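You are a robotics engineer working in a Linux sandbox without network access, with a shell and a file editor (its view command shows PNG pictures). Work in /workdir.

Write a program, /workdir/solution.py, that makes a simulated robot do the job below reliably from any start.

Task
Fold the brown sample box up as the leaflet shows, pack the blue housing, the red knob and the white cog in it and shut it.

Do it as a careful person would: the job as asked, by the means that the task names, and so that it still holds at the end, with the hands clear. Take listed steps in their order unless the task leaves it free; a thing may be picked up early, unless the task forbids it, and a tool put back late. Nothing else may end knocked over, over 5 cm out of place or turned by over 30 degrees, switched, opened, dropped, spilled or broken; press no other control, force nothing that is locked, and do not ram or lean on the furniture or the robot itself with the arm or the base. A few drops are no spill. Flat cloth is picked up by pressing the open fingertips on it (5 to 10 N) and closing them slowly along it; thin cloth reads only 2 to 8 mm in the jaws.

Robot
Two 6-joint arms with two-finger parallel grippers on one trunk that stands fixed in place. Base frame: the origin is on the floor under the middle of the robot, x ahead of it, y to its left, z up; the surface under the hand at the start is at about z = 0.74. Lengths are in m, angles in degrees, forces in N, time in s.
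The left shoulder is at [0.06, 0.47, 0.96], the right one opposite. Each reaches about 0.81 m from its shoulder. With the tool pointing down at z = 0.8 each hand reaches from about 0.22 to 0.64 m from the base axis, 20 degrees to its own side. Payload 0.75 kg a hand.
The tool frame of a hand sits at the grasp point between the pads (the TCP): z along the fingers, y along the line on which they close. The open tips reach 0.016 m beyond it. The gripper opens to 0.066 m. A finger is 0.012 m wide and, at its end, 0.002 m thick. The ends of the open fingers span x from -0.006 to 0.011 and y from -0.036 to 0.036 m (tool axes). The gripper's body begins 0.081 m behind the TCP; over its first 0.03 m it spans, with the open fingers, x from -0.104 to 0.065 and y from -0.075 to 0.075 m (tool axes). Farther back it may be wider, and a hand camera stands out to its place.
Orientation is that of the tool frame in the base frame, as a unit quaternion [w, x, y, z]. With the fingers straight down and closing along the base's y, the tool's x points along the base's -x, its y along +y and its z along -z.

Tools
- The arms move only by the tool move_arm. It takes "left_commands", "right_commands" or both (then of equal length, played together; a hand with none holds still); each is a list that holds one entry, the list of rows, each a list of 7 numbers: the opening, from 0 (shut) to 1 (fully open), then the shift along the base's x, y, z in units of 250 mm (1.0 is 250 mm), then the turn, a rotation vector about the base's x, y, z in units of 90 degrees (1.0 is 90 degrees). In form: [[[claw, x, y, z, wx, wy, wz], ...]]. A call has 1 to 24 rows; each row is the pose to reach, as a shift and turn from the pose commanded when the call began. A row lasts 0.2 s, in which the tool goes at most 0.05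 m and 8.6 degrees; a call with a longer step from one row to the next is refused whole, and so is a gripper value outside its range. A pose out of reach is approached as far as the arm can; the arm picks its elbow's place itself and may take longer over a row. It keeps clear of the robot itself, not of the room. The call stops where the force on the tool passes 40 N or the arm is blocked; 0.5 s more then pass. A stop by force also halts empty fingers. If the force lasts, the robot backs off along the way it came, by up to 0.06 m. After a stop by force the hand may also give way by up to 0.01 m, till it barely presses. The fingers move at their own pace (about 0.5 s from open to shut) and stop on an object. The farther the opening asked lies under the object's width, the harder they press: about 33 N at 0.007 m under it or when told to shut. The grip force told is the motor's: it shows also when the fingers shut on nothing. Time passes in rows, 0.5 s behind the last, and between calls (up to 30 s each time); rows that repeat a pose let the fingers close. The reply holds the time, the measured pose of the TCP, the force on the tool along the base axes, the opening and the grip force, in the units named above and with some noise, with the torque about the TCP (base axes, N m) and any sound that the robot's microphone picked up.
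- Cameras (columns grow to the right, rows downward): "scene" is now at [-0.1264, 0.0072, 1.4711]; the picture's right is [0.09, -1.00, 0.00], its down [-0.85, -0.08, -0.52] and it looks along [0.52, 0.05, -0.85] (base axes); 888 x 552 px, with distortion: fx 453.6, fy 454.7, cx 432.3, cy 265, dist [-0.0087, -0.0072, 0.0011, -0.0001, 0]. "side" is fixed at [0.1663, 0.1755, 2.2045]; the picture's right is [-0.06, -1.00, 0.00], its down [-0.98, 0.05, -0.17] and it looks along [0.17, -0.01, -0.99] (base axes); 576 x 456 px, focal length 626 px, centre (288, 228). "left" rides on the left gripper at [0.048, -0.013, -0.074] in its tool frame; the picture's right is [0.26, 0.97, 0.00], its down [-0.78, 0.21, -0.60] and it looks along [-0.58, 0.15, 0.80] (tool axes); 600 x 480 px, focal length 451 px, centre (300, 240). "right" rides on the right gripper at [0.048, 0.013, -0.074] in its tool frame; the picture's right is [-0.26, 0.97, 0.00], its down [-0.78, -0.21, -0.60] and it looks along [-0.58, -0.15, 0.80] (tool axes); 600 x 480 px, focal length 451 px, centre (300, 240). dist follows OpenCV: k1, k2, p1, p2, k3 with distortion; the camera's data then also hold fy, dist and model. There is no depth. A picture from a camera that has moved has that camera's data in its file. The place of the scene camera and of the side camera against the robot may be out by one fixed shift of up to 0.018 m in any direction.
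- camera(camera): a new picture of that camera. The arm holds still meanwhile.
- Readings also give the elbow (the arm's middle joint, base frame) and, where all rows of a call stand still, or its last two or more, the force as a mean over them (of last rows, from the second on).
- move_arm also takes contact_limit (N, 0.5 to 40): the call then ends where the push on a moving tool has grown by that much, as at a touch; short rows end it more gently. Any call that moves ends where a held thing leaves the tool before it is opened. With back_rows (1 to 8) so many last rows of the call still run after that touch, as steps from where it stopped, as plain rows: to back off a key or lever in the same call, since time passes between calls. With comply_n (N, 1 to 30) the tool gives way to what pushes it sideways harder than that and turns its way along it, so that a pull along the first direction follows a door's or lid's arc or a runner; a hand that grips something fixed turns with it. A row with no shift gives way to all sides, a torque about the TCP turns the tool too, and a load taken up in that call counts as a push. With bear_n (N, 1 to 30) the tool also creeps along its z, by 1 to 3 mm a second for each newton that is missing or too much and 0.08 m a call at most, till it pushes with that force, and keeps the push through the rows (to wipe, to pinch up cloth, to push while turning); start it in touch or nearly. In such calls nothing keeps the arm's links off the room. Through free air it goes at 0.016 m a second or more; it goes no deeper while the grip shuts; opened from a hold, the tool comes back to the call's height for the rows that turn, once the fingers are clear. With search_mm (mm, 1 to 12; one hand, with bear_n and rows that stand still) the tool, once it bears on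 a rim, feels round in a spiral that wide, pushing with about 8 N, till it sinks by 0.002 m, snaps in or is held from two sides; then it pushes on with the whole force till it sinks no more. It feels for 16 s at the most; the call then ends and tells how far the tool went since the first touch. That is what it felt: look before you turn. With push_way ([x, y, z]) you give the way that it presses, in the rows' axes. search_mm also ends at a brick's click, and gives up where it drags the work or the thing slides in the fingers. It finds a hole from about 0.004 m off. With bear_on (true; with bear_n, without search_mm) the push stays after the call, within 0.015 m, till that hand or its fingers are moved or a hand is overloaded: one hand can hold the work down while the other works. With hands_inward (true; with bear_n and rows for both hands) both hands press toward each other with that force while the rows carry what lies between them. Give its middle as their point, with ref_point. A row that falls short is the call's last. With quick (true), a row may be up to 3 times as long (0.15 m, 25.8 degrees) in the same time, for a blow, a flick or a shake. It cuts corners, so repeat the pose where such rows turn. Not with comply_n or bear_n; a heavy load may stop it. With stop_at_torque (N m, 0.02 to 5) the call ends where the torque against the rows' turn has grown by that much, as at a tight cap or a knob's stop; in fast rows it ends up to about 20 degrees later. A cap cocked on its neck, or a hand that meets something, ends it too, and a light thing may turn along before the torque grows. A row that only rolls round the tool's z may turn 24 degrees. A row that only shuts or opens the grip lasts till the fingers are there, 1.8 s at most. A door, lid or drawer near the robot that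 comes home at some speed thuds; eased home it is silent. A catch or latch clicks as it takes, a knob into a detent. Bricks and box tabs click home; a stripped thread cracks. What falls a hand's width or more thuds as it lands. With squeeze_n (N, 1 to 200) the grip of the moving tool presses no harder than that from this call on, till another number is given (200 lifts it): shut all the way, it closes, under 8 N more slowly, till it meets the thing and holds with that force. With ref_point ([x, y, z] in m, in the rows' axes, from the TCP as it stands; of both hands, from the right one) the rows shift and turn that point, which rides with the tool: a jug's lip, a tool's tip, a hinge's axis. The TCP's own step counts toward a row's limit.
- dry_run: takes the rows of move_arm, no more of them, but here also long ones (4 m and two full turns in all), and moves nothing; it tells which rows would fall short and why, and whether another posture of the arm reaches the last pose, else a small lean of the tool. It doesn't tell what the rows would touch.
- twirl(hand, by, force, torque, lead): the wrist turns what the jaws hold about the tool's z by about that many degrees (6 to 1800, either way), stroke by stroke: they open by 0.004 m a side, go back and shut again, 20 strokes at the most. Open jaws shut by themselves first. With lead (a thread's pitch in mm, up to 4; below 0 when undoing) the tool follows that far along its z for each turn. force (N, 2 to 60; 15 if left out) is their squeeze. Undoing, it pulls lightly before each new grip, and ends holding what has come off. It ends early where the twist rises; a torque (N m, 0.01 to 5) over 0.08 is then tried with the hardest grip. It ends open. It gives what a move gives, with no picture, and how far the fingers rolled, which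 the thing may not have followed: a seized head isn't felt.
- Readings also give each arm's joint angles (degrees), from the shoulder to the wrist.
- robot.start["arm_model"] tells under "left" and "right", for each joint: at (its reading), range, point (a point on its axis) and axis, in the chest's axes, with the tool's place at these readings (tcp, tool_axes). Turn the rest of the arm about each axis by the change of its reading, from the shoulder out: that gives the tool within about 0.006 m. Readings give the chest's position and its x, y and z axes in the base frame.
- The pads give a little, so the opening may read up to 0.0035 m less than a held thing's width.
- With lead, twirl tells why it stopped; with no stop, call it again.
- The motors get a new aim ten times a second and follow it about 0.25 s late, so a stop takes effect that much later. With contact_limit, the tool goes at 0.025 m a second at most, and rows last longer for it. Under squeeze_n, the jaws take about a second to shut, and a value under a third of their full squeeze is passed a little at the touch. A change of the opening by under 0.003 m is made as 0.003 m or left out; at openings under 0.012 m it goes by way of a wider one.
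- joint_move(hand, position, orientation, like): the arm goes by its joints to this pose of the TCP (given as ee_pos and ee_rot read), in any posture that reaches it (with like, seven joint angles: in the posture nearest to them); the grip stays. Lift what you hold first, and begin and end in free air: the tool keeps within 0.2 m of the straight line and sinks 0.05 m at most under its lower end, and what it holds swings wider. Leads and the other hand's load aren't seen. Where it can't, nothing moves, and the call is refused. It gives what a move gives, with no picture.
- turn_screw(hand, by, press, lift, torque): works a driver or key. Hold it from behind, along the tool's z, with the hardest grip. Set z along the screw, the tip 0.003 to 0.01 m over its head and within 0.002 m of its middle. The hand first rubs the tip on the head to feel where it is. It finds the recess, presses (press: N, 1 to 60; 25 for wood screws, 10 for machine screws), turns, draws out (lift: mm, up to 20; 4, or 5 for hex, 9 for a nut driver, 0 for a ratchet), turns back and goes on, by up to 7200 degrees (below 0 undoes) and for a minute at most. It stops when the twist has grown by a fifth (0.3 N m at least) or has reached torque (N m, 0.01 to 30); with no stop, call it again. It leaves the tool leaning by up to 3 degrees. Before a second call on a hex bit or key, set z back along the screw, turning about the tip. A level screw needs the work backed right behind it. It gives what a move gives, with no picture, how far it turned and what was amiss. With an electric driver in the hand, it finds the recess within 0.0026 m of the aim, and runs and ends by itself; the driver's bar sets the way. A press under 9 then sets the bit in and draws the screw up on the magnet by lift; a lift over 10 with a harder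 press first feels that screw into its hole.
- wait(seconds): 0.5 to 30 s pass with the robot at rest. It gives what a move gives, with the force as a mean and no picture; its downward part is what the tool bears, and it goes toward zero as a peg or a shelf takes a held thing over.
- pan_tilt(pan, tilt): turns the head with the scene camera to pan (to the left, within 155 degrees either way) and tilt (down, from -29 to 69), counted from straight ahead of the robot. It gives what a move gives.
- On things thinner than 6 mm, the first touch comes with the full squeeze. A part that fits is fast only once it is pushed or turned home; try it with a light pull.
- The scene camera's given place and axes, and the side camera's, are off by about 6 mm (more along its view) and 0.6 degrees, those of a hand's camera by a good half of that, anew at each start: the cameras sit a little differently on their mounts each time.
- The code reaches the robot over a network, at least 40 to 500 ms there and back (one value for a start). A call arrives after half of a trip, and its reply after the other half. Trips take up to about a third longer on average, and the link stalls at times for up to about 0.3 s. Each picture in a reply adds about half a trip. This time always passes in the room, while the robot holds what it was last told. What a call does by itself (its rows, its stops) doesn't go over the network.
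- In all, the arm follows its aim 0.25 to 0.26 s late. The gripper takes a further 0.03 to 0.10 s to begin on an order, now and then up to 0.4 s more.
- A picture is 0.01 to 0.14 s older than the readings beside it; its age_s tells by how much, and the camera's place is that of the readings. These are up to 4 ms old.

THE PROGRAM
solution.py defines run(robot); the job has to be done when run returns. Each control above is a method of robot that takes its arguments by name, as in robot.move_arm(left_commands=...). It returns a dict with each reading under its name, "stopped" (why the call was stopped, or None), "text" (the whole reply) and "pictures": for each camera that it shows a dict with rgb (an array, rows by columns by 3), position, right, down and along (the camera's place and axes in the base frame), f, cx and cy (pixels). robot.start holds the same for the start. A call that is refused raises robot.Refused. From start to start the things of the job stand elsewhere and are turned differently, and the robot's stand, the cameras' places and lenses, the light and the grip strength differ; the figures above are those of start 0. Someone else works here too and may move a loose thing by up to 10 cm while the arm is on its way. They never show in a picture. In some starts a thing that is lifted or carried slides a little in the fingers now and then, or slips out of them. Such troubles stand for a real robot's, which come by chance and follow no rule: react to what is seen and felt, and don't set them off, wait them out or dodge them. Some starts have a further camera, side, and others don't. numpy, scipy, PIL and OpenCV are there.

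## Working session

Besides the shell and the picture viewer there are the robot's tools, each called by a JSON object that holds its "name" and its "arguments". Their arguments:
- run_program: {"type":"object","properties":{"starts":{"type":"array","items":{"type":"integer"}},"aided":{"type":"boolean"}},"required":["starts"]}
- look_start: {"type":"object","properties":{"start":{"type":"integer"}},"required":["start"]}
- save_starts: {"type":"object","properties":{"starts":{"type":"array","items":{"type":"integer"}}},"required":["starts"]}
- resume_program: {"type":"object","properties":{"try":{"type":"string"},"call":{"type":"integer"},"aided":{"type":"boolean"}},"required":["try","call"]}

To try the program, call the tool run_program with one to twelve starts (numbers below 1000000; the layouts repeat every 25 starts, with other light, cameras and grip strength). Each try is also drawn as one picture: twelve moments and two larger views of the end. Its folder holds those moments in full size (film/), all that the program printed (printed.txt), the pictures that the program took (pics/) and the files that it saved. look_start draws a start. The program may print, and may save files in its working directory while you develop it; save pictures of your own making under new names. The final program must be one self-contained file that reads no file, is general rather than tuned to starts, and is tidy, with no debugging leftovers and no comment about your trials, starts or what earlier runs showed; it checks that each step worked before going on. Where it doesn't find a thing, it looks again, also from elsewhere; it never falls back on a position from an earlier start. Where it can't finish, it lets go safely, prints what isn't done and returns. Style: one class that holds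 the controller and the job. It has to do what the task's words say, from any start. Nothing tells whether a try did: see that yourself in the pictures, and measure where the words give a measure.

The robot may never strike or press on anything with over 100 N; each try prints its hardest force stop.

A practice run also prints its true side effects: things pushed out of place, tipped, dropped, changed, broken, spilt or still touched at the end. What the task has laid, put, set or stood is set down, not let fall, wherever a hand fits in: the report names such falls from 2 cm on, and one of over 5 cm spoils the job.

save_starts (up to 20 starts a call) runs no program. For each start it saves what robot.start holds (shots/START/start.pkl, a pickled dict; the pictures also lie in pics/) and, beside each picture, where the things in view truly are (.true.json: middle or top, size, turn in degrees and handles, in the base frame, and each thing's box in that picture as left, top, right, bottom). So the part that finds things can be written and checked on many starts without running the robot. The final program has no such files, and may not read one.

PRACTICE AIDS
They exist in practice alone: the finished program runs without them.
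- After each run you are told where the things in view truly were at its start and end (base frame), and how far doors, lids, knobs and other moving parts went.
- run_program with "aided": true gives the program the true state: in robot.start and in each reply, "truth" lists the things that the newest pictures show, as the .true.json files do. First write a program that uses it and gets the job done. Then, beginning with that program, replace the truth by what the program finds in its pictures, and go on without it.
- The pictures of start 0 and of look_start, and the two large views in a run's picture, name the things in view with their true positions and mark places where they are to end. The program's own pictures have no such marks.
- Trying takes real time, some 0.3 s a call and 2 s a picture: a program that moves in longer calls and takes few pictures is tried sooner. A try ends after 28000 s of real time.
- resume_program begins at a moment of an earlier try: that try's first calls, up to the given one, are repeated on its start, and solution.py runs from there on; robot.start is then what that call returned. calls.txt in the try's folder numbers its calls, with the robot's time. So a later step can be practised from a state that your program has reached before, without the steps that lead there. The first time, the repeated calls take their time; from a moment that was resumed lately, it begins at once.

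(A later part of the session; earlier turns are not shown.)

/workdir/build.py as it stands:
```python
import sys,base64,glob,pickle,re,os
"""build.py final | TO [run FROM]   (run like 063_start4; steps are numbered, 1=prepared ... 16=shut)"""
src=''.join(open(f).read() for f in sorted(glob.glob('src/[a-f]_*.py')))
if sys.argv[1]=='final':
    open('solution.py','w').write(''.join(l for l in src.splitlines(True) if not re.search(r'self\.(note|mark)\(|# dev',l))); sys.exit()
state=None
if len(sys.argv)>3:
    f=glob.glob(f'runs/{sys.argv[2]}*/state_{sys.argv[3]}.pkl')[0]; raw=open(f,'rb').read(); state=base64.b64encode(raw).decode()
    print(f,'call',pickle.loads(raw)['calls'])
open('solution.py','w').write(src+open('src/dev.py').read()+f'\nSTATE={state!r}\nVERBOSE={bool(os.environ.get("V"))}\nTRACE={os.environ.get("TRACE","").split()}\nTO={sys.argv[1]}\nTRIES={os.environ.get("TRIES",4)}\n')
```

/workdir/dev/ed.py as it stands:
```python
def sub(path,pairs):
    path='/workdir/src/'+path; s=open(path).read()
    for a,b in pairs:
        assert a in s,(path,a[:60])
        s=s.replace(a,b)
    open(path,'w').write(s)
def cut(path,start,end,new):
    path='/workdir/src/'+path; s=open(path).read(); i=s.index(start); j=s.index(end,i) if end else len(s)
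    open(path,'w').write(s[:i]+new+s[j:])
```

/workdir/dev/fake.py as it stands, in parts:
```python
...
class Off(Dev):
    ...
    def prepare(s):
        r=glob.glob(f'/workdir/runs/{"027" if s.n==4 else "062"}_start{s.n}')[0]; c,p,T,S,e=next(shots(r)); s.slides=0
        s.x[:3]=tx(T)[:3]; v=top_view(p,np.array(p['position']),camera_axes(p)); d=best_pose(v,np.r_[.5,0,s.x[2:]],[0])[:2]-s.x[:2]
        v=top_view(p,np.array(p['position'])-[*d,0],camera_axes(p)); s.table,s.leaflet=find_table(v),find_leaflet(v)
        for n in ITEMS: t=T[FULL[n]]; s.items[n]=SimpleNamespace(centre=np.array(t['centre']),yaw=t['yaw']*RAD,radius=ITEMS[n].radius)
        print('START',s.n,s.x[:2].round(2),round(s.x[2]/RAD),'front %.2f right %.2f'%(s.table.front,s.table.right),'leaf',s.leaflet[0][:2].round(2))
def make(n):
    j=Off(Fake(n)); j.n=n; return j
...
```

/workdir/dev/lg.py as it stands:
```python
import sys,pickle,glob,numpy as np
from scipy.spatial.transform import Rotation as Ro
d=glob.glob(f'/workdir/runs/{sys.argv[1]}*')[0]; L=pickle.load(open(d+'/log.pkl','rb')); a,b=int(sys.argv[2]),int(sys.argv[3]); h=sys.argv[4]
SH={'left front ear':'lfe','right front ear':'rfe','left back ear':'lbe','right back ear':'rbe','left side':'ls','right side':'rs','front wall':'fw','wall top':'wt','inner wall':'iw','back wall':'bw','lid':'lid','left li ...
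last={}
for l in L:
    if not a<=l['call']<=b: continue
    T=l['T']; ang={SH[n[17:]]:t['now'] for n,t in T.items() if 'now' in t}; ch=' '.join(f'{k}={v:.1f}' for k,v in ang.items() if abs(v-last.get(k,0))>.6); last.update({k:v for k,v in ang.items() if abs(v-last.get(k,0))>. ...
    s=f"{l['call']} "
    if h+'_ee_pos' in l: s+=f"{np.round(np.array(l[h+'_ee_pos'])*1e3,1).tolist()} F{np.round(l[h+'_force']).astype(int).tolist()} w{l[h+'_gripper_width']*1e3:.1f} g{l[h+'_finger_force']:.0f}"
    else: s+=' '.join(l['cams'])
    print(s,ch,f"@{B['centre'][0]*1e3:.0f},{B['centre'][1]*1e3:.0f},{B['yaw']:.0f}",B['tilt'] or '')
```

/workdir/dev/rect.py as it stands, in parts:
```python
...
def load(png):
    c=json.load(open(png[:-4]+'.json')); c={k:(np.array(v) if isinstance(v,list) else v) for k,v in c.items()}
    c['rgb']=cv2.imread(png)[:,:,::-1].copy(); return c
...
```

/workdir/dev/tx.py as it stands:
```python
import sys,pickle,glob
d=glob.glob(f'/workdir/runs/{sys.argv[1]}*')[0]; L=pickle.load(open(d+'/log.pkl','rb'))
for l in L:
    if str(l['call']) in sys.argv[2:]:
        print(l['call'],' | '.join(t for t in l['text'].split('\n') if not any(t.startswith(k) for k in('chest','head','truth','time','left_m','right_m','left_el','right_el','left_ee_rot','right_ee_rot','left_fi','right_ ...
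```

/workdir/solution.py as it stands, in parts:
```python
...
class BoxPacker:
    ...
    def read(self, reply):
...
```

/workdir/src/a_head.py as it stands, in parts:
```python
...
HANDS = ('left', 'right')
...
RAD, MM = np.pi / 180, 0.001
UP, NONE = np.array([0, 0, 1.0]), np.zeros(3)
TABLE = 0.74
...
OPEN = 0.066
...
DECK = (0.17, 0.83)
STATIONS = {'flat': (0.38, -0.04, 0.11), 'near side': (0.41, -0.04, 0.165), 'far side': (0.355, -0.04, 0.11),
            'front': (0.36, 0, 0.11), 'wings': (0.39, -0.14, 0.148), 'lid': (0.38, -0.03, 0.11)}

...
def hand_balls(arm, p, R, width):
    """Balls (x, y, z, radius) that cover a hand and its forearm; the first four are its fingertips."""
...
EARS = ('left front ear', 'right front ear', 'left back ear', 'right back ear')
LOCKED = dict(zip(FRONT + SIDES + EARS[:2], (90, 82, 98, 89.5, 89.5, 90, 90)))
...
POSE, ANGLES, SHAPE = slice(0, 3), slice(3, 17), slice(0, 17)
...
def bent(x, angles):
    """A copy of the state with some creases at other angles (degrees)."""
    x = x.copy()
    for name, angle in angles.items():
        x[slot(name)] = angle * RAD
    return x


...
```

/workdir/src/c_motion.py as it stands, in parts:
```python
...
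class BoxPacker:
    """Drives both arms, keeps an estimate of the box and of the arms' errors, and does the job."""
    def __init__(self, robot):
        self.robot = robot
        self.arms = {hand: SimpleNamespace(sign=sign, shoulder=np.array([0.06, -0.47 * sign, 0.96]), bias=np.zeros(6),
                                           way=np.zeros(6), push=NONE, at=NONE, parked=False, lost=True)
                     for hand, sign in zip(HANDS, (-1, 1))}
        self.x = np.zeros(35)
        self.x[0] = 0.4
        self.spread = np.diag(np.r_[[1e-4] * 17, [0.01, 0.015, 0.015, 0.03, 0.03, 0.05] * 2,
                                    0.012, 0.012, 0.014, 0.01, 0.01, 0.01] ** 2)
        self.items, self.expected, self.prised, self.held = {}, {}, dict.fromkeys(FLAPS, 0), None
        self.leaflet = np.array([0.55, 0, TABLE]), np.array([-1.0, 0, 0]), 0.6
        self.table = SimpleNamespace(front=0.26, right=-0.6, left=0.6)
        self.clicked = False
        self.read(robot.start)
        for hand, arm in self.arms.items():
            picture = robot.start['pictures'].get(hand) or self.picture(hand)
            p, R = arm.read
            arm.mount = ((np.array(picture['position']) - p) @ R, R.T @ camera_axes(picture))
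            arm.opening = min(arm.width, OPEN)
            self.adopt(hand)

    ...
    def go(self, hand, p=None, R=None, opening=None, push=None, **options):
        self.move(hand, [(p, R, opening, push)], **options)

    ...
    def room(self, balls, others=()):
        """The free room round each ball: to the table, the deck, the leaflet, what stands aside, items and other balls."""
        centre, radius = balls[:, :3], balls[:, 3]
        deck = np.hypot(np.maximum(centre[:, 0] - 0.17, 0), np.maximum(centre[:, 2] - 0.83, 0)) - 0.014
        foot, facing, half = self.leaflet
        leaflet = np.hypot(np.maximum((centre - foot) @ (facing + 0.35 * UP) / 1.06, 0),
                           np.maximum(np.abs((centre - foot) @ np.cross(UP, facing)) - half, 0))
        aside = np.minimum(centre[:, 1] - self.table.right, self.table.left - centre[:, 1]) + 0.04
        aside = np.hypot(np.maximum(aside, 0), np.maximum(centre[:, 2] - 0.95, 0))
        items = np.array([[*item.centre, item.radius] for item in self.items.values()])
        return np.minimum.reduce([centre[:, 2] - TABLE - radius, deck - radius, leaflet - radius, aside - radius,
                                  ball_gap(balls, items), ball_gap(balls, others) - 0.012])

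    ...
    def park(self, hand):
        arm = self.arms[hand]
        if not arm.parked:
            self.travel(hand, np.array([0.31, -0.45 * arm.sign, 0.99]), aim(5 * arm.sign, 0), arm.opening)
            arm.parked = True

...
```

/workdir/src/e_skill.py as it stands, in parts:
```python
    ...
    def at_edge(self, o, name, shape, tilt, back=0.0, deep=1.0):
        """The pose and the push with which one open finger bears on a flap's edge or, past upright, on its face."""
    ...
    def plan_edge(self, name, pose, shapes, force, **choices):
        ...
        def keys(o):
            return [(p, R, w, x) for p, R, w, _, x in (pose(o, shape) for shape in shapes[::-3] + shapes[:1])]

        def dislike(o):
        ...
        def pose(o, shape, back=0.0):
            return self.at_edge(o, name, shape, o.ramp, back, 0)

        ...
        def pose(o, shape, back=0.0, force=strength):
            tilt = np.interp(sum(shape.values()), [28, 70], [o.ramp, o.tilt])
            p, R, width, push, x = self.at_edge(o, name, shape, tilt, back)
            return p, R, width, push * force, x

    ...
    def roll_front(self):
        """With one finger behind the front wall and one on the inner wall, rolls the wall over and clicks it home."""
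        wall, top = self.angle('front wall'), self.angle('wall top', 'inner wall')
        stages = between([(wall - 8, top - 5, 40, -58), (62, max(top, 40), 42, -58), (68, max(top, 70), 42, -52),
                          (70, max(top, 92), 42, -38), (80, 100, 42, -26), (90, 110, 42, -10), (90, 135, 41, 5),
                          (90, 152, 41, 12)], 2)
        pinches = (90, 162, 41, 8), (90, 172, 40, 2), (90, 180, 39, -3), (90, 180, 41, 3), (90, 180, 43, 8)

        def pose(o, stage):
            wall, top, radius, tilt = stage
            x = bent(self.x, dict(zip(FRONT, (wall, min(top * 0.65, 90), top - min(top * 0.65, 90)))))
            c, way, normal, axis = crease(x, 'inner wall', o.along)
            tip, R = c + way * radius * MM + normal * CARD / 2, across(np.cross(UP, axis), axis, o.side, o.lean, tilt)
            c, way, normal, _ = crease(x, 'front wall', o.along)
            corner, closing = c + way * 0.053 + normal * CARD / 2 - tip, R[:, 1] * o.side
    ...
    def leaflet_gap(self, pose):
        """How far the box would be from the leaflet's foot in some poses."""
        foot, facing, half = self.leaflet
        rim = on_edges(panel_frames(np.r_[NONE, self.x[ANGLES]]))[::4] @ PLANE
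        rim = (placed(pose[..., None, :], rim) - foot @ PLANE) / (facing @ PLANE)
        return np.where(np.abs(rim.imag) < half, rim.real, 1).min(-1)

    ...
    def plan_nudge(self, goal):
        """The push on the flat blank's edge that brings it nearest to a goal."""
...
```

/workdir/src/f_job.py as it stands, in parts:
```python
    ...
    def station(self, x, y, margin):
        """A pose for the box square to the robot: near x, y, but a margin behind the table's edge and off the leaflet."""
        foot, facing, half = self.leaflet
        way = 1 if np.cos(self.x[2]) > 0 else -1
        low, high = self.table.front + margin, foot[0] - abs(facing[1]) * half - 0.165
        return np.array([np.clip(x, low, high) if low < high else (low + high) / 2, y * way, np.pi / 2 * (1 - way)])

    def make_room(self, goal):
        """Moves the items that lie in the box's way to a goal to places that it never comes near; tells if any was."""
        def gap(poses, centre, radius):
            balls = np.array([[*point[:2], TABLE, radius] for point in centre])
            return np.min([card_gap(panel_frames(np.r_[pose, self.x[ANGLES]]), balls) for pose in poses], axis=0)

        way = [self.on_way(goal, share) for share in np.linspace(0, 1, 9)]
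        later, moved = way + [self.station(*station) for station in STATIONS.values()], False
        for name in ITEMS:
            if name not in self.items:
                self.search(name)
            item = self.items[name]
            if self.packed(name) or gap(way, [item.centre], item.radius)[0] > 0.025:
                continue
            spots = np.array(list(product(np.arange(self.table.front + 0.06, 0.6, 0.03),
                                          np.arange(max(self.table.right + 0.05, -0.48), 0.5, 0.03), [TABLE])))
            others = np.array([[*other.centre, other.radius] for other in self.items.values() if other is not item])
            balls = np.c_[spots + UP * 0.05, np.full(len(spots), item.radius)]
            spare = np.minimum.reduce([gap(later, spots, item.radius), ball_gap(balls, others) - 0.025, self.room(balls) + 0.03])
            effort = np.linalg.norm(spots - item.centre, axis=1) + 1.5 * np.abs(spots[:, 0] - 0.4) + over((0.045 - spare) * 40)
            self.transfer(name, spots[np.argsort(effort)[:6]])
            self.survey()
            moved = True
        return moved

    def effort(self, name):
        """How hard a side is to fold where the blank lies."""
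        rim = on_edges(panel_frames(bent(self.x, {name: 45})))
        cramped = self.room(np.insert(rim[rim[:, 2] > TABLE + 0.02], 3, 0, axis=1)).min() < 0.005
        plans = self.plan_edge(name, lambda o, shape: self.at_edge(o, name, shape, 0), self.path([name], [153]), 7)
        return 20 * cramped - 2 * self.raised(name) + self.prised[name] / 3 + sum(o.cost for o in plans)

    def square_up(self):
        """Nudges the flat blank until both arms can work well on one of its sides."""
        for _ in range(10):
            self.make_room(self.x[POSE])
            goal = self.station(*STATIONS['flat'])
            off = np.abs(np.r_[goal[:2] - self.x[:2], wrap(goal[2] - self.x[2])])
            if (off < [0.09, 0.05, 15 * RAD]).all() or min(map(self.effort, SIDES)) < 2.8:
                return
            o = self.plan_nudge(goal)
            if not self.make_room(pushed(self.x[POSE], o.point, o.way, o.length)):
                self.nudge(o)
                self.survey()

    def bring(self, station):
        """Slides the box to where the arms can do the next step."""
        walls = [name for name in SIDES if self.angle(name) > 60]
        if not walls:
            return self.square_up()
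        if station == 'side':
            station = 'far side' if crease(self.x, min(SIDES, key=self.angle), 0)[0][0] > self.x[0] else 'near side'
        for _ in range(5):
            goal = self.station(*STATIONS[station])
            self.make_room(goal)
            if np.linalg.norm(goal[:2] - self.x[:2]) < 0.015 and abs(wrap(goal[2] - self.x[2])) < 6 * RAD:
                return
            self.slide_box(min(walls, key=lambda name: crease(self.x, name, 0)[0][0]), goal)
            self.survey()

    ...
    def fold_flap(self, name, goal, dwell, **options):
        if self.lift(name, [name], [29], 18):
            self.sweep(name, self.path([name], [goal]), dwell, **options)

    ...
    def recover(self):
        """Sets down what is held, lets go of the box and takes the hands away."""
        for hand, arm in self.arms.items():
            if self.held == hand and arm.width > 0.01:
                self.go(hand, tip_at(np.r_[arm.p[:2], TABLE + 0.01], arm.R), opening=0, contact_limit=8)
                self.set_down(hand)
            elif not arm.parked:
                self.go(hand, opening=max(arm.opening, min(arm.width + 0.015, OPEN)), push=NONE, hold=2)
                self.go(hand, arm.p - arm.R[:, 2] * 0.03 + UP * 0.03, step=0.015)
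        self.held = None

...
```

```bash
cd /workdir; python3 dev/tx.py 066_start0 433 434 459 460 461; python3 dev/lg.py 066_start0 455 462 left;  tail -3 runs/066_start0/notes.txt | cut -c1-250
```

```text
433 left_ee_pos: [0.4027, 0.0856, 0.765] | left_force: [3.3, -1.9, 17.2] | left_joint angles: [38.1, 39.4, 0.0, 100.1, 62.5, 30.8, -99.5] | right_ee_pos: [0.2679, 0.0926, 0.7692] | right_force: [-2.2, -7.7, 4.2] | right_joint angles: [71.9, 50.7, 0.0, 68.9, -10.2, 40.6, -16.6] | right joints allow a turn about the tool's z of: [160.0, 0.0] | stops so far: 2, the hardest at 51 N
434 left_ee_pos: [0.4027, 0.0856, 0.765] | left_force: [3.7, -2.1, 16.9] | left_joint angles: [38.1, 39.4, 0.0, 100.1, 62.5, 30.8, -99.5] | right_ee_pos: [0.2679, 0.0926, 0.7692] | right_force: [-2.0, -7.8, 4.3] | right_joint angles: [71.9, 50.7, 0.0, 68.9, -10.3, 40.5, -16.6] | right hand out of reach, approached as far as the arm can: row 1 (row 1: the arm would meet the robot's body; short by 0.012 m and 1.0 degrees) | right joints allow a turn about the tool's z of: [160.0, 0.0] | stops so far: 2, the hardest at 51 N
459 left_ee_pos: [0.4028, 0.0859, 0.765] | left_force: [1.1, -1.9, 13.2] | left_joint angles: [38.2, 39.3, 0.0, 100.2, 62.4, 30.6, -99.0] | right_ee_pos: [0.2668, 0.0912, 0.7694] | right_force: [-4.3, -13.9, 4.3] | right_joint angles: [71.9, 50.7, 0.0, 68.8, -9.7, 41.3, -17.2] | right hand out of reach, approached as far as the arm can: row 2 (row 2: the arm would meet the robot's body; short by 0.005 m and 0.0 degrees) | right joints allow a turn about the tool's z of: [160.0, 0.0] | stops so far: 2, the hardest at 51 N
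460 left_ee_pos: [0.4006, 0.0854, 0.7659] | left_force: [-0.5, 0.1, -0.1] | left_joint angles: [38.3, 39.2, 0.0, 100.3, 62.3, 30.9, -99.0] | right_ee_pos: [0.2661, 0.0915, 0.7691] | right_force: [-1.1, -2.9, 0.3] | right_joint angles: [72.0, 50.7, 0.0, 68.8, -9.7, 41.3, -17.3] | left joints allow a turn about the tool's z of: [70.0, -270.0] | stops so far: 3, the hardest at 51 N | stopped in row 2 (left hand): the force on the tool passed its limit at 40 N (the readings are from after the stop); the commanded pose is now the measured one
461 left_ee_pos: [0.4022, 0.0854, 0.7671] | left_force: [3.1, -0.3, -6.8] | left_joint angles: [38.2, 39.0, 0.0, 100.3, 62.4, 30.7, -98.7] | right_ee_pos: [0.2661, 0.0915, 0.7691] | right_force: [-2.1, -4.5, 0.3] | right_joint angles: [72.0, 50.7, 0.0, 68.8, -9.7, 41.3, -17.3] | left joints allow a turn about the tool's z of: [70.0, -270.0] | stops so far: 3, the hardest at 51 N
455 right lfe=89.6 lbe=-41.2 iw=99.5 wt=79.6 fw=89.6 ls=90.0 rfe=89.6 rbe=85.9 rs=90.3 @395,-134,2 
456 [402.8, 85.9, 765.0] F[1, -2, 14] w0.0 g26  @395,-134,2 
457 [402.8, 85.8, 765.0] F[1, -2, 13] w0.0 g26  @395,-134,2 
458 [402.8, 85.9, 765.0] F[2, -2, 14] w0.0 g26  @395,-134,2 
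459 [402.8, 85.9, 765.0] F[1, -2, 13] w0.0 g26  @395,-134,2 
460 [400.6, 85.4, 765.9] F[0, 0, 0] w7.5 g0  @395,-134,2 
461 [402.2, 85.4, 767.1] F[3, 0, -7] w22.3 g0  @395,-134,2 
462 [403.8, 98.3, 830.6] F[8, -7, -7] w22.3 g0  @395,-134,2 
[459] TROUBLE the right hand was stopped: out of reach[('reach_edge', 1053), ('go', 711), ('move', 1728)] l:e0,0,0 F1,-2,13 w0 r:e0,0,0 F-4,-14,4 w64 @395,-134,2 
   STOP move_arm stopped in row 2 (left hand): the force on the tool passed its limit at 40 N (the readings
[460] TROUBLE the left hand was stopped: stopped in row 2 (left hand): the force on the tool p[('recover', 1644), ('go', 711), ('move', 1728)] l:e0,0,0 F-0,0,-0 w8 r:e0,0,0 F-1,-3,0 w64 @395,-134,2 
```

View /workdir/runs/066_start0/film.png

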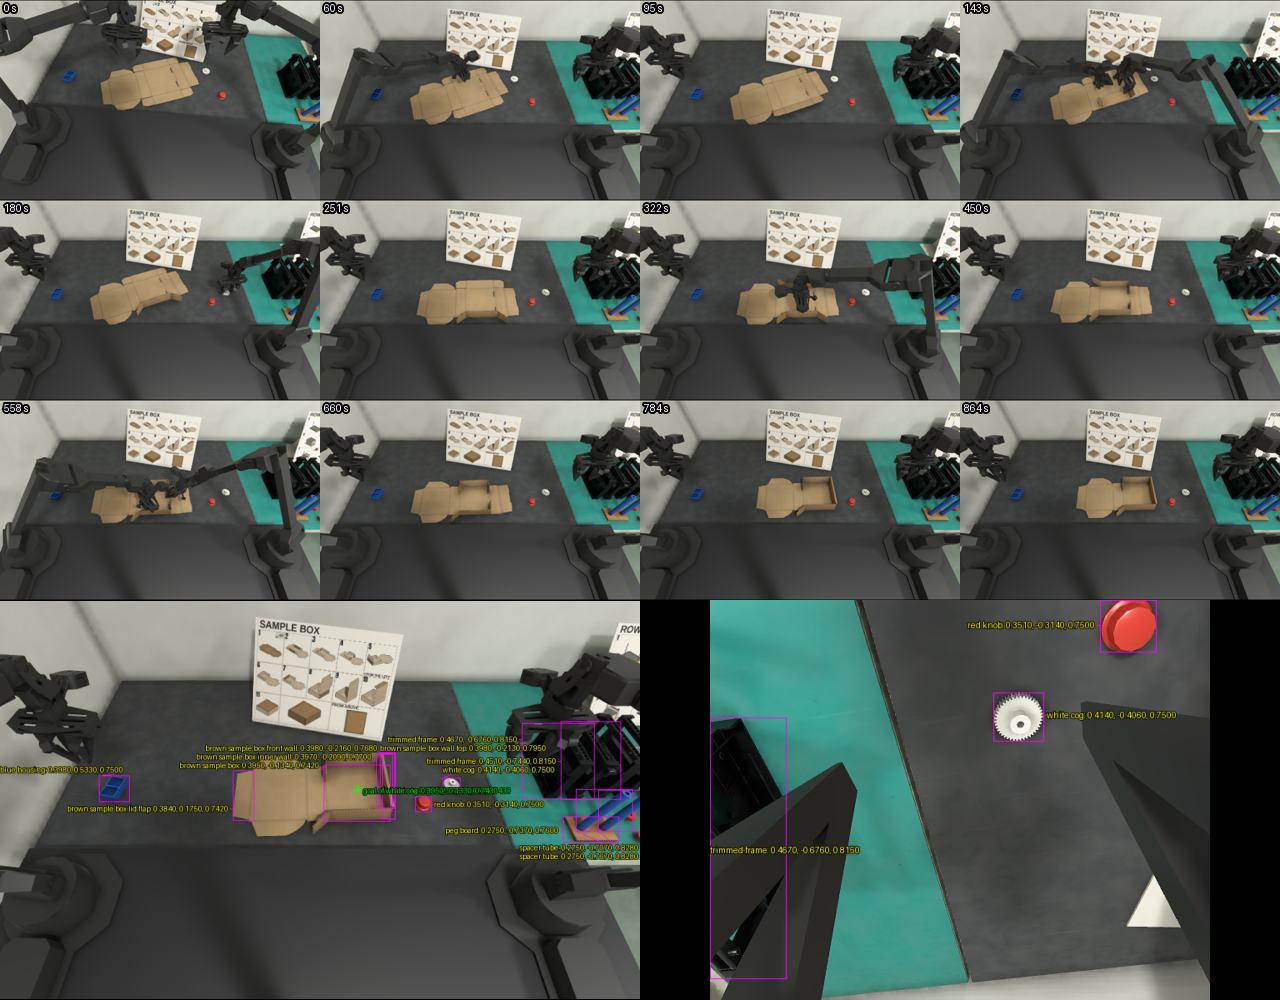

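```bash
cd /workdir; cat > dev/deck2.py <<'EOF'
import sys,glob,pickle,re,numpy as np
exec(open('src/a_head.py').read())
np.set_printoptions(suppress=True,precision=3,linewidth=200)
arms={h:SimpleNamespace(sign=s,shoulder=np.array([0.06,-0.47*s,0.96])) for h,s in zip(HANDS,(-1,1))}
for f in sorted(glob.glob('runs/*/log.pkl')):
    try: L=pickle.load(open(f,'rb'))
    except Exception as e: continue
    for l in L:
        if not isinstance(l,dict): continue
        for m in re.finditer(r"(left|right) hand out of reach[^\n]*",l.get('text','')):
            h=m[1]; w,*xyz=l[h+'_ee_rot']; R=Rotation.from_quat([*xyz,w]).as_matrix(); p=np.array(l[h+'_ee_pos'])
            b=hand_balls(arms[h],p,R,l[h+'_gripper_width']); g=np.hypot(np.maximum(b[:,0]-.17,0),np.maximum(b[:,2]-.83,0))-b[:,3]
            print(f[5:15],l.get('call'),h,p,'z',R[:,2],'x',R[:,0],'gap',round(g.min()*1e3),g.argmin(),m[0][60:][-75:])
EOF
python3 dev/deck2.py | cut -c1-260 | tail -20; ls dev; grep -l "dry_run" runs/*/solution.py | head
```

```text
008_start1 None right [ 0.302 -0.111  0.776] z [ 0.284  0.418 -0.863] x [-0.834  0.551 -0.008] gap 51 17 m can't take that pose from this posture; short by 0.006 m and 0.0 degrees)
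008_start1 None right [ 0.304 -0.116  0.781] z [ 0.286  0.416 -0.863] x [-0.833  0.554 -0.009] gap 53 17 m can't take that pose from this posture; short by 0.007 m and 0.0 degrees)
008_start1 None right [ 0.299 -0.123  0.801] z [ 0.28   0.425 -0.861] x [-0.84   0.543 -0.005] gap 51 17 m can't take that pose from this posture; short by 0.003 m and 6.0 degrees)
008_start1 None right [ 0.299 -0.124  0.801] z [ 0.291  0.431 -0.854] x [-0.836  0.549 -0.008] gap 51 17 m can't take that pose from this posture; short by 0.007 m and 3.0 degrees)
008_start1 None right [ 0.299 -0.123  0.801] z [ 0.291  0.431 -0.854] x [-0.836  0.549 -0.008] gap 51 17 m can't take that pose from this posture; short by 0.008 m and 5.0 degrees)
008_start1 None right [ 0.3   -0.123  0.802] z [ 0.296  0.435 -0.85 ] x [-0.832  0.555 -0.006] gap 51 17 m can't take that pose from this posture; short by 0.007 m and 3.0 degrees)
008_start1 None right [ 0.3   -0.123  0.802] z [ 0.296  0.435 -0.85 ] x [-0.832  0.555 -0.006] gap 50 17 rm can't take that pose from this posture; short by 0.02 m and 7.0 degrees)
011_start1 None left [ 0.444 -0.029  0.771] z [ 0.088 -0.11  -0.99 ] x [-0.601  0.787 -0.141] gap 174 33 joint 2 at its end (1 is at the shoulder); short by 0.01 m and 0.0 degrees)
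011_start1 None left [ 0.447 -0.033  0.822] z [ 0.099 -0.133 -0.986] x [-0.6    0.782 -0.166] gap 189 33 oint 2 at its end (1 is at the shoulder); short by 0.022 m and 1.0 degrees)
013_start4 None right [ 0.33  -0.059  0.768] z [-0.2    0.324 -0.925] x [-0.052 -0.946 -0.32 ] gap 107 23 arm can't take that pose from this posture; short by 0.0 m and 3.0 degrees)
029_start4 140 right [ 0.556 -0.075  0.787] z [-0.154  0.587 -0.795] x [0.131 0.81  0.572] gap 248 33 oint 2 at its end (1 is at the shoulder); short by 0.006 m and 2.0 degrees)
034_start4 76 left [0.174 0.347 0.855] z [ 0.06   0.246 -0.968] x [0.157 0.955 0.252] gap 10 1  14: the arm would meet the robot's body; short by 0.023 m and 0.0 degrees)
035_start4 45 left [0.436 0.017 0.807] z [ 0.46  -0.557 -0.692] x [-0.266  0.657 -0.705] gap 154 23 t 4, 6 at its end (1 is at the shoulder); short by 0.012 m and 6.0 degrees)
036_start4 71 left [0.434 0.047 0.773] z [ 0.014 -0.555 -0.832] x [ 1.    -0.011  0.024] gap 150 25 joint 6 at its end (1 is at the shoulder); short by 0.01 m and 1.0 degrees)
040_start4 145 right [ 0.255 -0.107  0.78 ] z [ 0.18  -0.149 -0.972] x [-0.016 -0.989  0.149] gap 13 16 w 4: the arm would meet the robot's body; short by 0.009 m and 0.0 degrees)
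042_start4 303 right [ 0.443 -0.308  0.99 ] z [ 0.485 -0.625  0.612] x [-0.089 -0.731 -0.676] gap 138 30 oint 5 at its end (1 is at the shoulder); short by 0.014 m and 6.0 degrees)
063_start2 294 left [0.295 0.062 0.774] z [-0.037 -0.157 -0.987] x [ 0.762 -0.644  0.074] gap 54 25 oint 6 at its end (1 is at the shoulder); short by 0.003 m and 8.0 degrees)
063_start2 368 right [ 0.287 -0.044  0.771] z [-0.058 -0.014 -0.998] x [ 0.59   0.806 -0.045] gap 60 10 oint 6 at its end (1 is at the shoulder); short by 0.003 m and 6.0 degrees)
066_start0 434 right [0.268 0.093 0.769] z [ 0.215  0.29  -0.932] x [ 0.118 -0.955 -0.27 ] gap 6 23 w 1: the arm would meet the robot's body; short by 0.012 m and 1.0 degrees)
066_start0 459 right [0.267 0.091 0.769] z [ 0.21   0.283 -0.936] x [ 0.12  -0.957 -0.262] gap 5 23 w 2: the arm would meet the robot's body; short by 0.005 m and 0.0 degrees)
base.py
c1.py
data.py
deck2.py
e1.py
e10.py
e11.py
e12.py
e2.py
e3.py
e4.py
e5.py
e6.py
e7.py
e8.py
e9.py
ed.py
fake.py
fing.py
fitarm.py
fitk.py
flat.py
g1.py
geo.py
handov.py
kin.py
kin2.py
last.py
lg.py
m1.py
m2.py
mont.py
p1.py
p2.py
plot.py
raw.py
rect.py
s1.py
show.py
st.py
st2.py
t1.py
t2.py
t3.py
t4.py
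t5.py
t6.py
t7.py
t8.py
top.py
tx.py
vis1.py
x1.py
x2.py
```

```bash
cd /workdir; cat > /tmp/e2.py <<'EOF'
exec(open('/workdir/dev/ed.py').read())
sub('c_motion.py',[("np.hypot(np.maximum(centre[:, 0] - 0.17, 0), np.maximum(centre[:, 2] - 0.83, 0)) - 0.014","np.linalg.norm(np.maximum(centre[:, ::2] - DECK, 0), axis=1) - 0.02")])
sub('e_skill.py',[("""            return [(p, R, w, x) for p, R, w, _, x in (pose(o, shape) for shape in shapes[::-3] + shapes[:1])]
""","""            poses = [pose(o, shape) for shape in shapes[::-3]] + [pose(o, shapes[0], 0.01)]
            return [(p, R, width, x) for p, R, width, _, x in poses]
"""),
("""        plans""" if False else "(90, 180, 41, 3), (90, 180, 43, 8)","(90, 180, 41, 3), (90, 180, 43, 8), (90, 180, 44, 13)")])
sub('f_job.py',[("lambda o, shape: self.at_edge(o, name, shape, 0)","lambda o, shape, back=0.0: self.at_edge(o, name, shape, 0, back)"),
("""                self.go(hand, opening=max(arm.opening, min(arm.width + 0.015, OPEN)), push=NONE, hold=2)
""","""                self.go(hand, opening=min(arm.width + 0.015 * (arm.width > 0.8 * MM), OPEN), push=NONE, hold=2)
""")])
EOF
python3 /tmp/e2.py; cat dev/m2.py; cat dev/fake.py | head -60
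```

```text
import sys
A=sys.argv[1:]
src=open('/workdir/dev/fake.py').read().split("if __name__")[0]; exec(src)
j=make(4); j.prepare(); j.items={}; j.leaflet=(np.array([.62,0,TABLE]),np.array([-1.,0,0]),.22); j.table.front=.2
for h in HANDS: j.park(h)
say=lambda *a:None
class Got(Exception): pass
def plan(s,keys,*a,**k):
    o,h=BoxPacker.plan(s,keys,*a,**k); K=keys(o); raise Got(f"{o.cost:.1f}+{h.cost:.1f} {o.hand[0]} s{o.side} l{o.lean} q6 "+','.join('%.0f'%(inverse(s.arms[o.hand],*K[i][:2])[5]/RAD) for i in (-1,0)))
Off.plan=plan
name=A[0]
for x in eval(A[1]):
  for y in eval(A[2]):
    out=[]
    for yaw in eval(A[3]):
      j.x[:17]=0; j.x[:3]=x,y,yaw*RAD; j.x=bent(j.x,{**dict.fromkeys(SIDES,85),**dict.fromkeys(EARS,-13)})
      try: j.fold_ear(name)
      except Got as e: out.append(f'{yaw}: {e}')
    print(name,x,y,' | '.join(out),flush=True)
"""kinematic stand-in for the robot: checks that the code runs and shows what the planner picks"""
import sys,pickle,numpy as np,os,glob,time
from scipy.spatial.transform import Rotation as Ro
exec(open('/workdir/dev/data.py').read()); tx=true_x
exec(open('/workdir/src/dev.py').read()); STATE=None; VERBOSE=bool(os.environ.get('V')); TO=int(os.environ.get("TO",99)); TRIES=4; TRACE=[]
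say=print
class Fake:
    class Refused(Exception): pass
    def __init__(s,n):
        s.start=pickle.load(open('/workdir/shots/4/start.pkl','rb')); s.s=dict(s.start); s.s.pop('pictures'); s.rows=0
    def move_arm(s,**k):
        for h in HANDS:
            if h+'_commands' in k:
                rows=np.array(k[h+'_commands'][0]); s.rows+=len(rows); d=np.diff(np.vstack([np.zeros(7),rows]),axis=0)
                assert np.linalg.norm(d[:,1:4],axis=1).max()<=.2001 and len(rows)<=24
                r=rows[-1]; s.s[h+'_ee_pos']=list(s.s[h+'_ee_pos']+r[1:4]*.25); q=s.s[h+'_ee_rot']
                q=(Ro.from_rotvec(r[4:]*np.pi/2)*Ro.from_quat([*q[1:],q[0]])).as_quat(); s.s[h+'_ee_rot']=[q[3],*q[:3]]; s.s[h+'_gripper_width']=max(r[0]*.066,.011)
        return dict(s.s,text='',stopped=None)
    def joint_move(s,hand,position,orientation,like): s.s[hand+'_ee_pos']=position; s.s[hand+'_ee_rot']=orientation; return dict(s.s,text='',stopped=None)
    def wait(s,**k): return dict(s.s,text='',stopped=None)
    pan_tilt=wait
STICTION*=0; DRAG*=0; SAG*=0; STIFFNESS=STIFFNESS*1e6
class Off(Dev):
    def look(s,*a,**k): return True
    def picture(s,c): return None
    def note(s,t=''): t.startswith('TROUBLE') and print(t)
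    def mark(s,t):
        s.step+=1; VERBOSE and print('==',t)
        if s.step>=TO: raise Stop()
    def sight_item(s,n,p): return s.items[n]
    def search(s,n): pass
    def survey(s,*a):
        for h in HANDS: s.park(h)
        e=s.expected
        if len(e)==3 and 'front wall' in e and e['front wall'][0]==40: s.x=bent(s.x,LOCKED)
        else: s.x=bent(s.x,{n:v[1] for n,v in e.items()})
        s.expected={}
    def transfer(s,n,spots):
        c=s.items[n].centre.copy(); Dev.transfer(s,n,spots); len(spots)>1 and print('    moved',n,c[:2].round(2),s.items[n].centre[:2].round(2))
    def nudge(s,o): Dev.nudge(s,o); print("    nudge",o.hand,np.round(o.point*1e3),o.length,"lean",o.lean,"cost %.1f"%o.cost,s.x[:2].round(2),round(s.x[2]/RAD))
    def slide_box(s,n,g): Dev.slide_box(s,n,g); s.slides+=1
    def prepare(s):
        r=glob.glob(f'/workdir/runs/{"027" if s.n==4 else "062"}_start{s.n}')[0]; c,p,T,S,e=next(shots(r)); s.slides=0
        s.x[:3]=tx(T)[:3]; v=top_view(p,np.array(p['position']),camera_axes(p)); d=best_pose(v,np.r_[.5,0,s.x[2:]],[0])[:2]-s.x[:2]
        v=top_view(p,np.array(p['position'])-[*d,0],camera_axes(p)); s.table,s.leaflet=find_table(v),find_leaflet(v)
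        for n in ITEMS: t=T[FULL[n]]; s.items[n]=SimpleNamespace(centre=np.array(t['centre']),yaw=t['yaw']*RAD,radius=ITEMS[n].radius)
        print('START',s.n,s.x[:2].round(2),round(s.x[2]/RAD),'front %.2f right %.2f'%(s.table.front,s.table.right),'leaf',s.leaflet[0][:2].round(2))
def make(n):
    j=Off(Fake(n)); j.n=n; return j
if __name__=='__main__':
  for n in sys.argv[1:]:
    j=make(int(n)); t=time.time()
    try: j.run()
    except Stop as e: print('stop',j.step)
    print('   slides',j.slides,'rows',j.robot.r.rows*.2,f'cpu {time.time()-t:.0f}')
```

```bash
cd /workdir; cat > dev/m3.py <<'EOF'
import sys
A=sys.argv[1:]
src=open('/workdir/dev/fake.py').read().split("if __name__")[0]; exec(src)
j=make(4); j.prepare(); j.items={}; j.leaflet=(np.array([.61,0,TABLE]),np.array([-1.,0,0]),.22); j.table.front=.2
for h in HANDS: j.park(h)
say=lambda *a:None
class Got(Exception): pass
def plan(s,keys,*a,**k):
    o,h=BoxPacker.plan(s,keys,*a,**k); raise Got(f"{o.cost:.1f}+{h.cost:.1f} {o.hand[0]} s{o.side} l{o.lean}")
Off.plan=plan
for name in eval(A[0]):
 for x in eval(A[1]):
  for y in eval(A[2]):
    out=[]
    for yaw in eval(A[3]):
      for ang in (0,15):
        j.x[:17]=0; j.x[:3]=x,y*np.cos(yaw*RAD),yaw*RAD; j.x=bent(j.x,{**LOCKED,**dict.fromkeys(EARS[2:],86),name:ang})
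        try: j.fold_flap(name,155,6)
        except Got as e: out.append(f'{yaw}/{ang}: {e}')
    print(name,x,y,' | '.join(out),flush=True)
EOF
time python3 dev/m3.py "WINGS" "[.38,.40,.42]" "[-.14,-.18]" "[0,180]"
```

```text
START 4 [ 0.44 -0.02] -2 front 0.24 right -0.57 leaf [ 0.67 -0.05]
left lid wing 0.38 -0.14 0/0: 4.6+1.1 r s1 l8 | 0/15: 3.6+1.6 r s1 l15 | 180/0: 0.8+1.0 r s-1 l-25 | 180/15: 0.8+1.0 r s1 l-25
left lid wing 0.38 -0.18 0/0: 4.4+1.0 r s1 l8 | 0/15: 2.9+2.0 r s1 l8 | 180/0: 1.2+0.6 r s-1 l-35 | 180/15: 1.1+0.9 r s1 l-35
left lid wing 0.4 -0.14 0/0: 0.6+1.1 r s1 l15 | 0/15: 1.1+1.3 r s1 l25 | 180/0: 1.1+1.2 r s-1 l-35 | 180/15: 1.1+0.9 r s1 l-35
left lid wing 0.4 -0.18 0/0: 0.4+1.0 r s1 l15 | 0/15: 0.7+1.6 r s1 l15 | 180/0: 1.9+0.7 r s1 l-35 | 180/15: 1.8+0.9 r s1 l-35
left lid wing 0.42 -0.14 0/0: 0.3+1.0 r s1 l15 | 0/15: 1.6+1.0 r s-1 l25 | 180/0: 1.8+1.4 r s1 l-35 | 180/15: 1.6+1.0 r s1 l-35
left lid wing 0.42 -0.18 0/0: 0.2+0.9 r s1 l15 | 0/15: 1.1+1.0 r s-1 l25 | 180/0: 3.7+0.8 r s1 l-35 | 180/15: 3.3+0.8 r s1 l-35
right lid wing 0.38 -0.14 0/0: 0.8+1.0 l s1 l25 | 0/15: 0.8+1.0 l s-1 l25 | 180/0: 4.6+1.1 l s-1 l-8 | 180/15: 3.6+1.6 l s-1 l-15
right lid wing 0.38 -0.18 0/0: 1.2+0.6 l s1 l35 | 0/15: 1.1+0.9 l s-1 l35 | 180/0: 4.4+1.0 l s-1 l-8 | 180/15: 2.9+2.0 l s-1 l-8
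right lid wing 0.4 -0.14 0/0: 1.1+1.2 l s1 l35 | 0/15: 1.1+0.9 l s-1 l35 | 180/0: 0.6+1.1 l s-1 l-15 | 180/15: 1.1+1.3 l s-1 l-25
right lid wing 0.4 -0.18 0/0: 1.9+0.7 l s-1 l35 | 0/15: 1.8+0.9 l s-1 l35 | 180/0: 0.4+1.0 l s-1 l-15 | 180/15: 0.7+1.6 l s-1 l-15
right lid wing 0.42 -0.14 0/0: 1.8+1.4 l s-1 l35 | 0/15: 1.6+1.0 l s-1 l35 | 180/0: 0.3+1.0 l s-1 l-15 | 180/15: 1.6+1.0 l s1 l-25
right lid wing 0.42 -0.18 0/0: 3.7+0.8 l s-1 l35 | 0/15: 3.3+0.8 l s-1 l35 | 180/0: 0.2+0.9 l s-1 l-15 | 180/15: 1.1+1.0 l s1 l-25
real	4m56.026s
user	4m43.845s
sys	0m0.220s
```

```bash
cd /workdir; cat > /tmp/e3.py <<'EOF'
exec(open('/workdir/dev/ed.py').read())
sub('a_head.py',[("'wings': (0.39, -0.14, 0.148)","'wings': (0.402, -0.14, 0.148)")])
cut('f_job.py',"        foot, facing, half = self.leaflet\n","    def make_room","""        way = 1 if np.cos(self.x[2]) > 0 else -1
        pose = np.array([max(x, self.table.front + margin), y * way, np.pi / 2 * (1 - way)])
        pose[0] -= max(0.016 - self.leaflet_gap(pose), 0)
        return pose

""")
sub('f_job.py',[("        for _ in range(10):\n            self.make_room(self.x[POSE])","        while self.nudges < 9:\n            self.make_room(self.x[POSE])"),
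("            o = self.plan_nudge(goal)\n","            o = self.plan_nudge(goal)\n            self.nudges += 1\n"),
("if np.linalg.norm(goal[:2] - self.x[:2]) < 0.015 and","if (np.abs(goal[:2] - self.x[:2]) < [0.011, 0.018]).all() and")])
sub('c_motion.py',[("self.clicked = False\n        self.read","self.clicked, self.nudges = False, 0\n        self.read")])
EOF
python3 /tmp/e3.py; time (python3 dev/fake.py 1 3 > /tmp/f1.txt & python3 dev/fake.py 6 10 > /tmp/f2.txt; wait); cat /tmp/f1.txt /tmp/f2.txt | cut -c1-200
```

```text
START 1 [ 0.46 -0.08] -2 front 0.24 right -0.57 leaf [0.64 0.05]
    moved housing [0.41 0.35] [0.39 0.45]
    moved knob [ 0.3  -0.28] [ 0.39 -0.42]
The box is folded, packed and shut.
   slides 4 rows 658.0 cpu 98
START 3 [ 0.3  -0.08] -33 front 0.21 right -0.58 leaf [0.6 0.1]
    moved knob [ 0.35 -0.31] [ 0.39 -0.42]
    nudge right (123-137j) 0.085 lean 0 cost 1.4 [ 0.34 -0.05] -20
    moved cog [ 0.43 -0.3 ] [ 0.48 -0.48]
The box is folded, packed and shut.
   slides 4 rows 665.0 cpu 117
START 6 [0.42 0.19] 116 front 0.20 right -0.52 leaf [0.68 0.1 ]
    plan_nudge left push=177 lean=0 roll=90 leng=0.085 cost=3.7
    nudge left (123-137j) 0.085 lean 0 cost 3.7 [0.37 0.15] 125
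    moved knob [ 0.55 -0.07] [ 0.41 -0.41]
    moved cog [ 0.28 -0.31] [ 0.29 -0.41]
The box is folded, packed and shut.
   slides 4 rows 685.6 cpu 144
START 10 [ 0.41 -0.12] 8 front 0.24 right -0.59 leaf [0.66 0.14]
    moved cog [ 0.31 -0.32] [ 0.39 -0.42]
    moved housing [0.33 0.33] [0.39 0.42]
    transfer right turn=0 spin=40 lean=40 cost=3.43
The box is folded, packed and shut.
   slides 4 rows 659.2 cpu 117
real	4m21.948s
user	7m14.176s
sys	0m0.419s
```

```bash
cd /workdir; TRIES=3 python3 build.py 99
```

```text
(no output)
```

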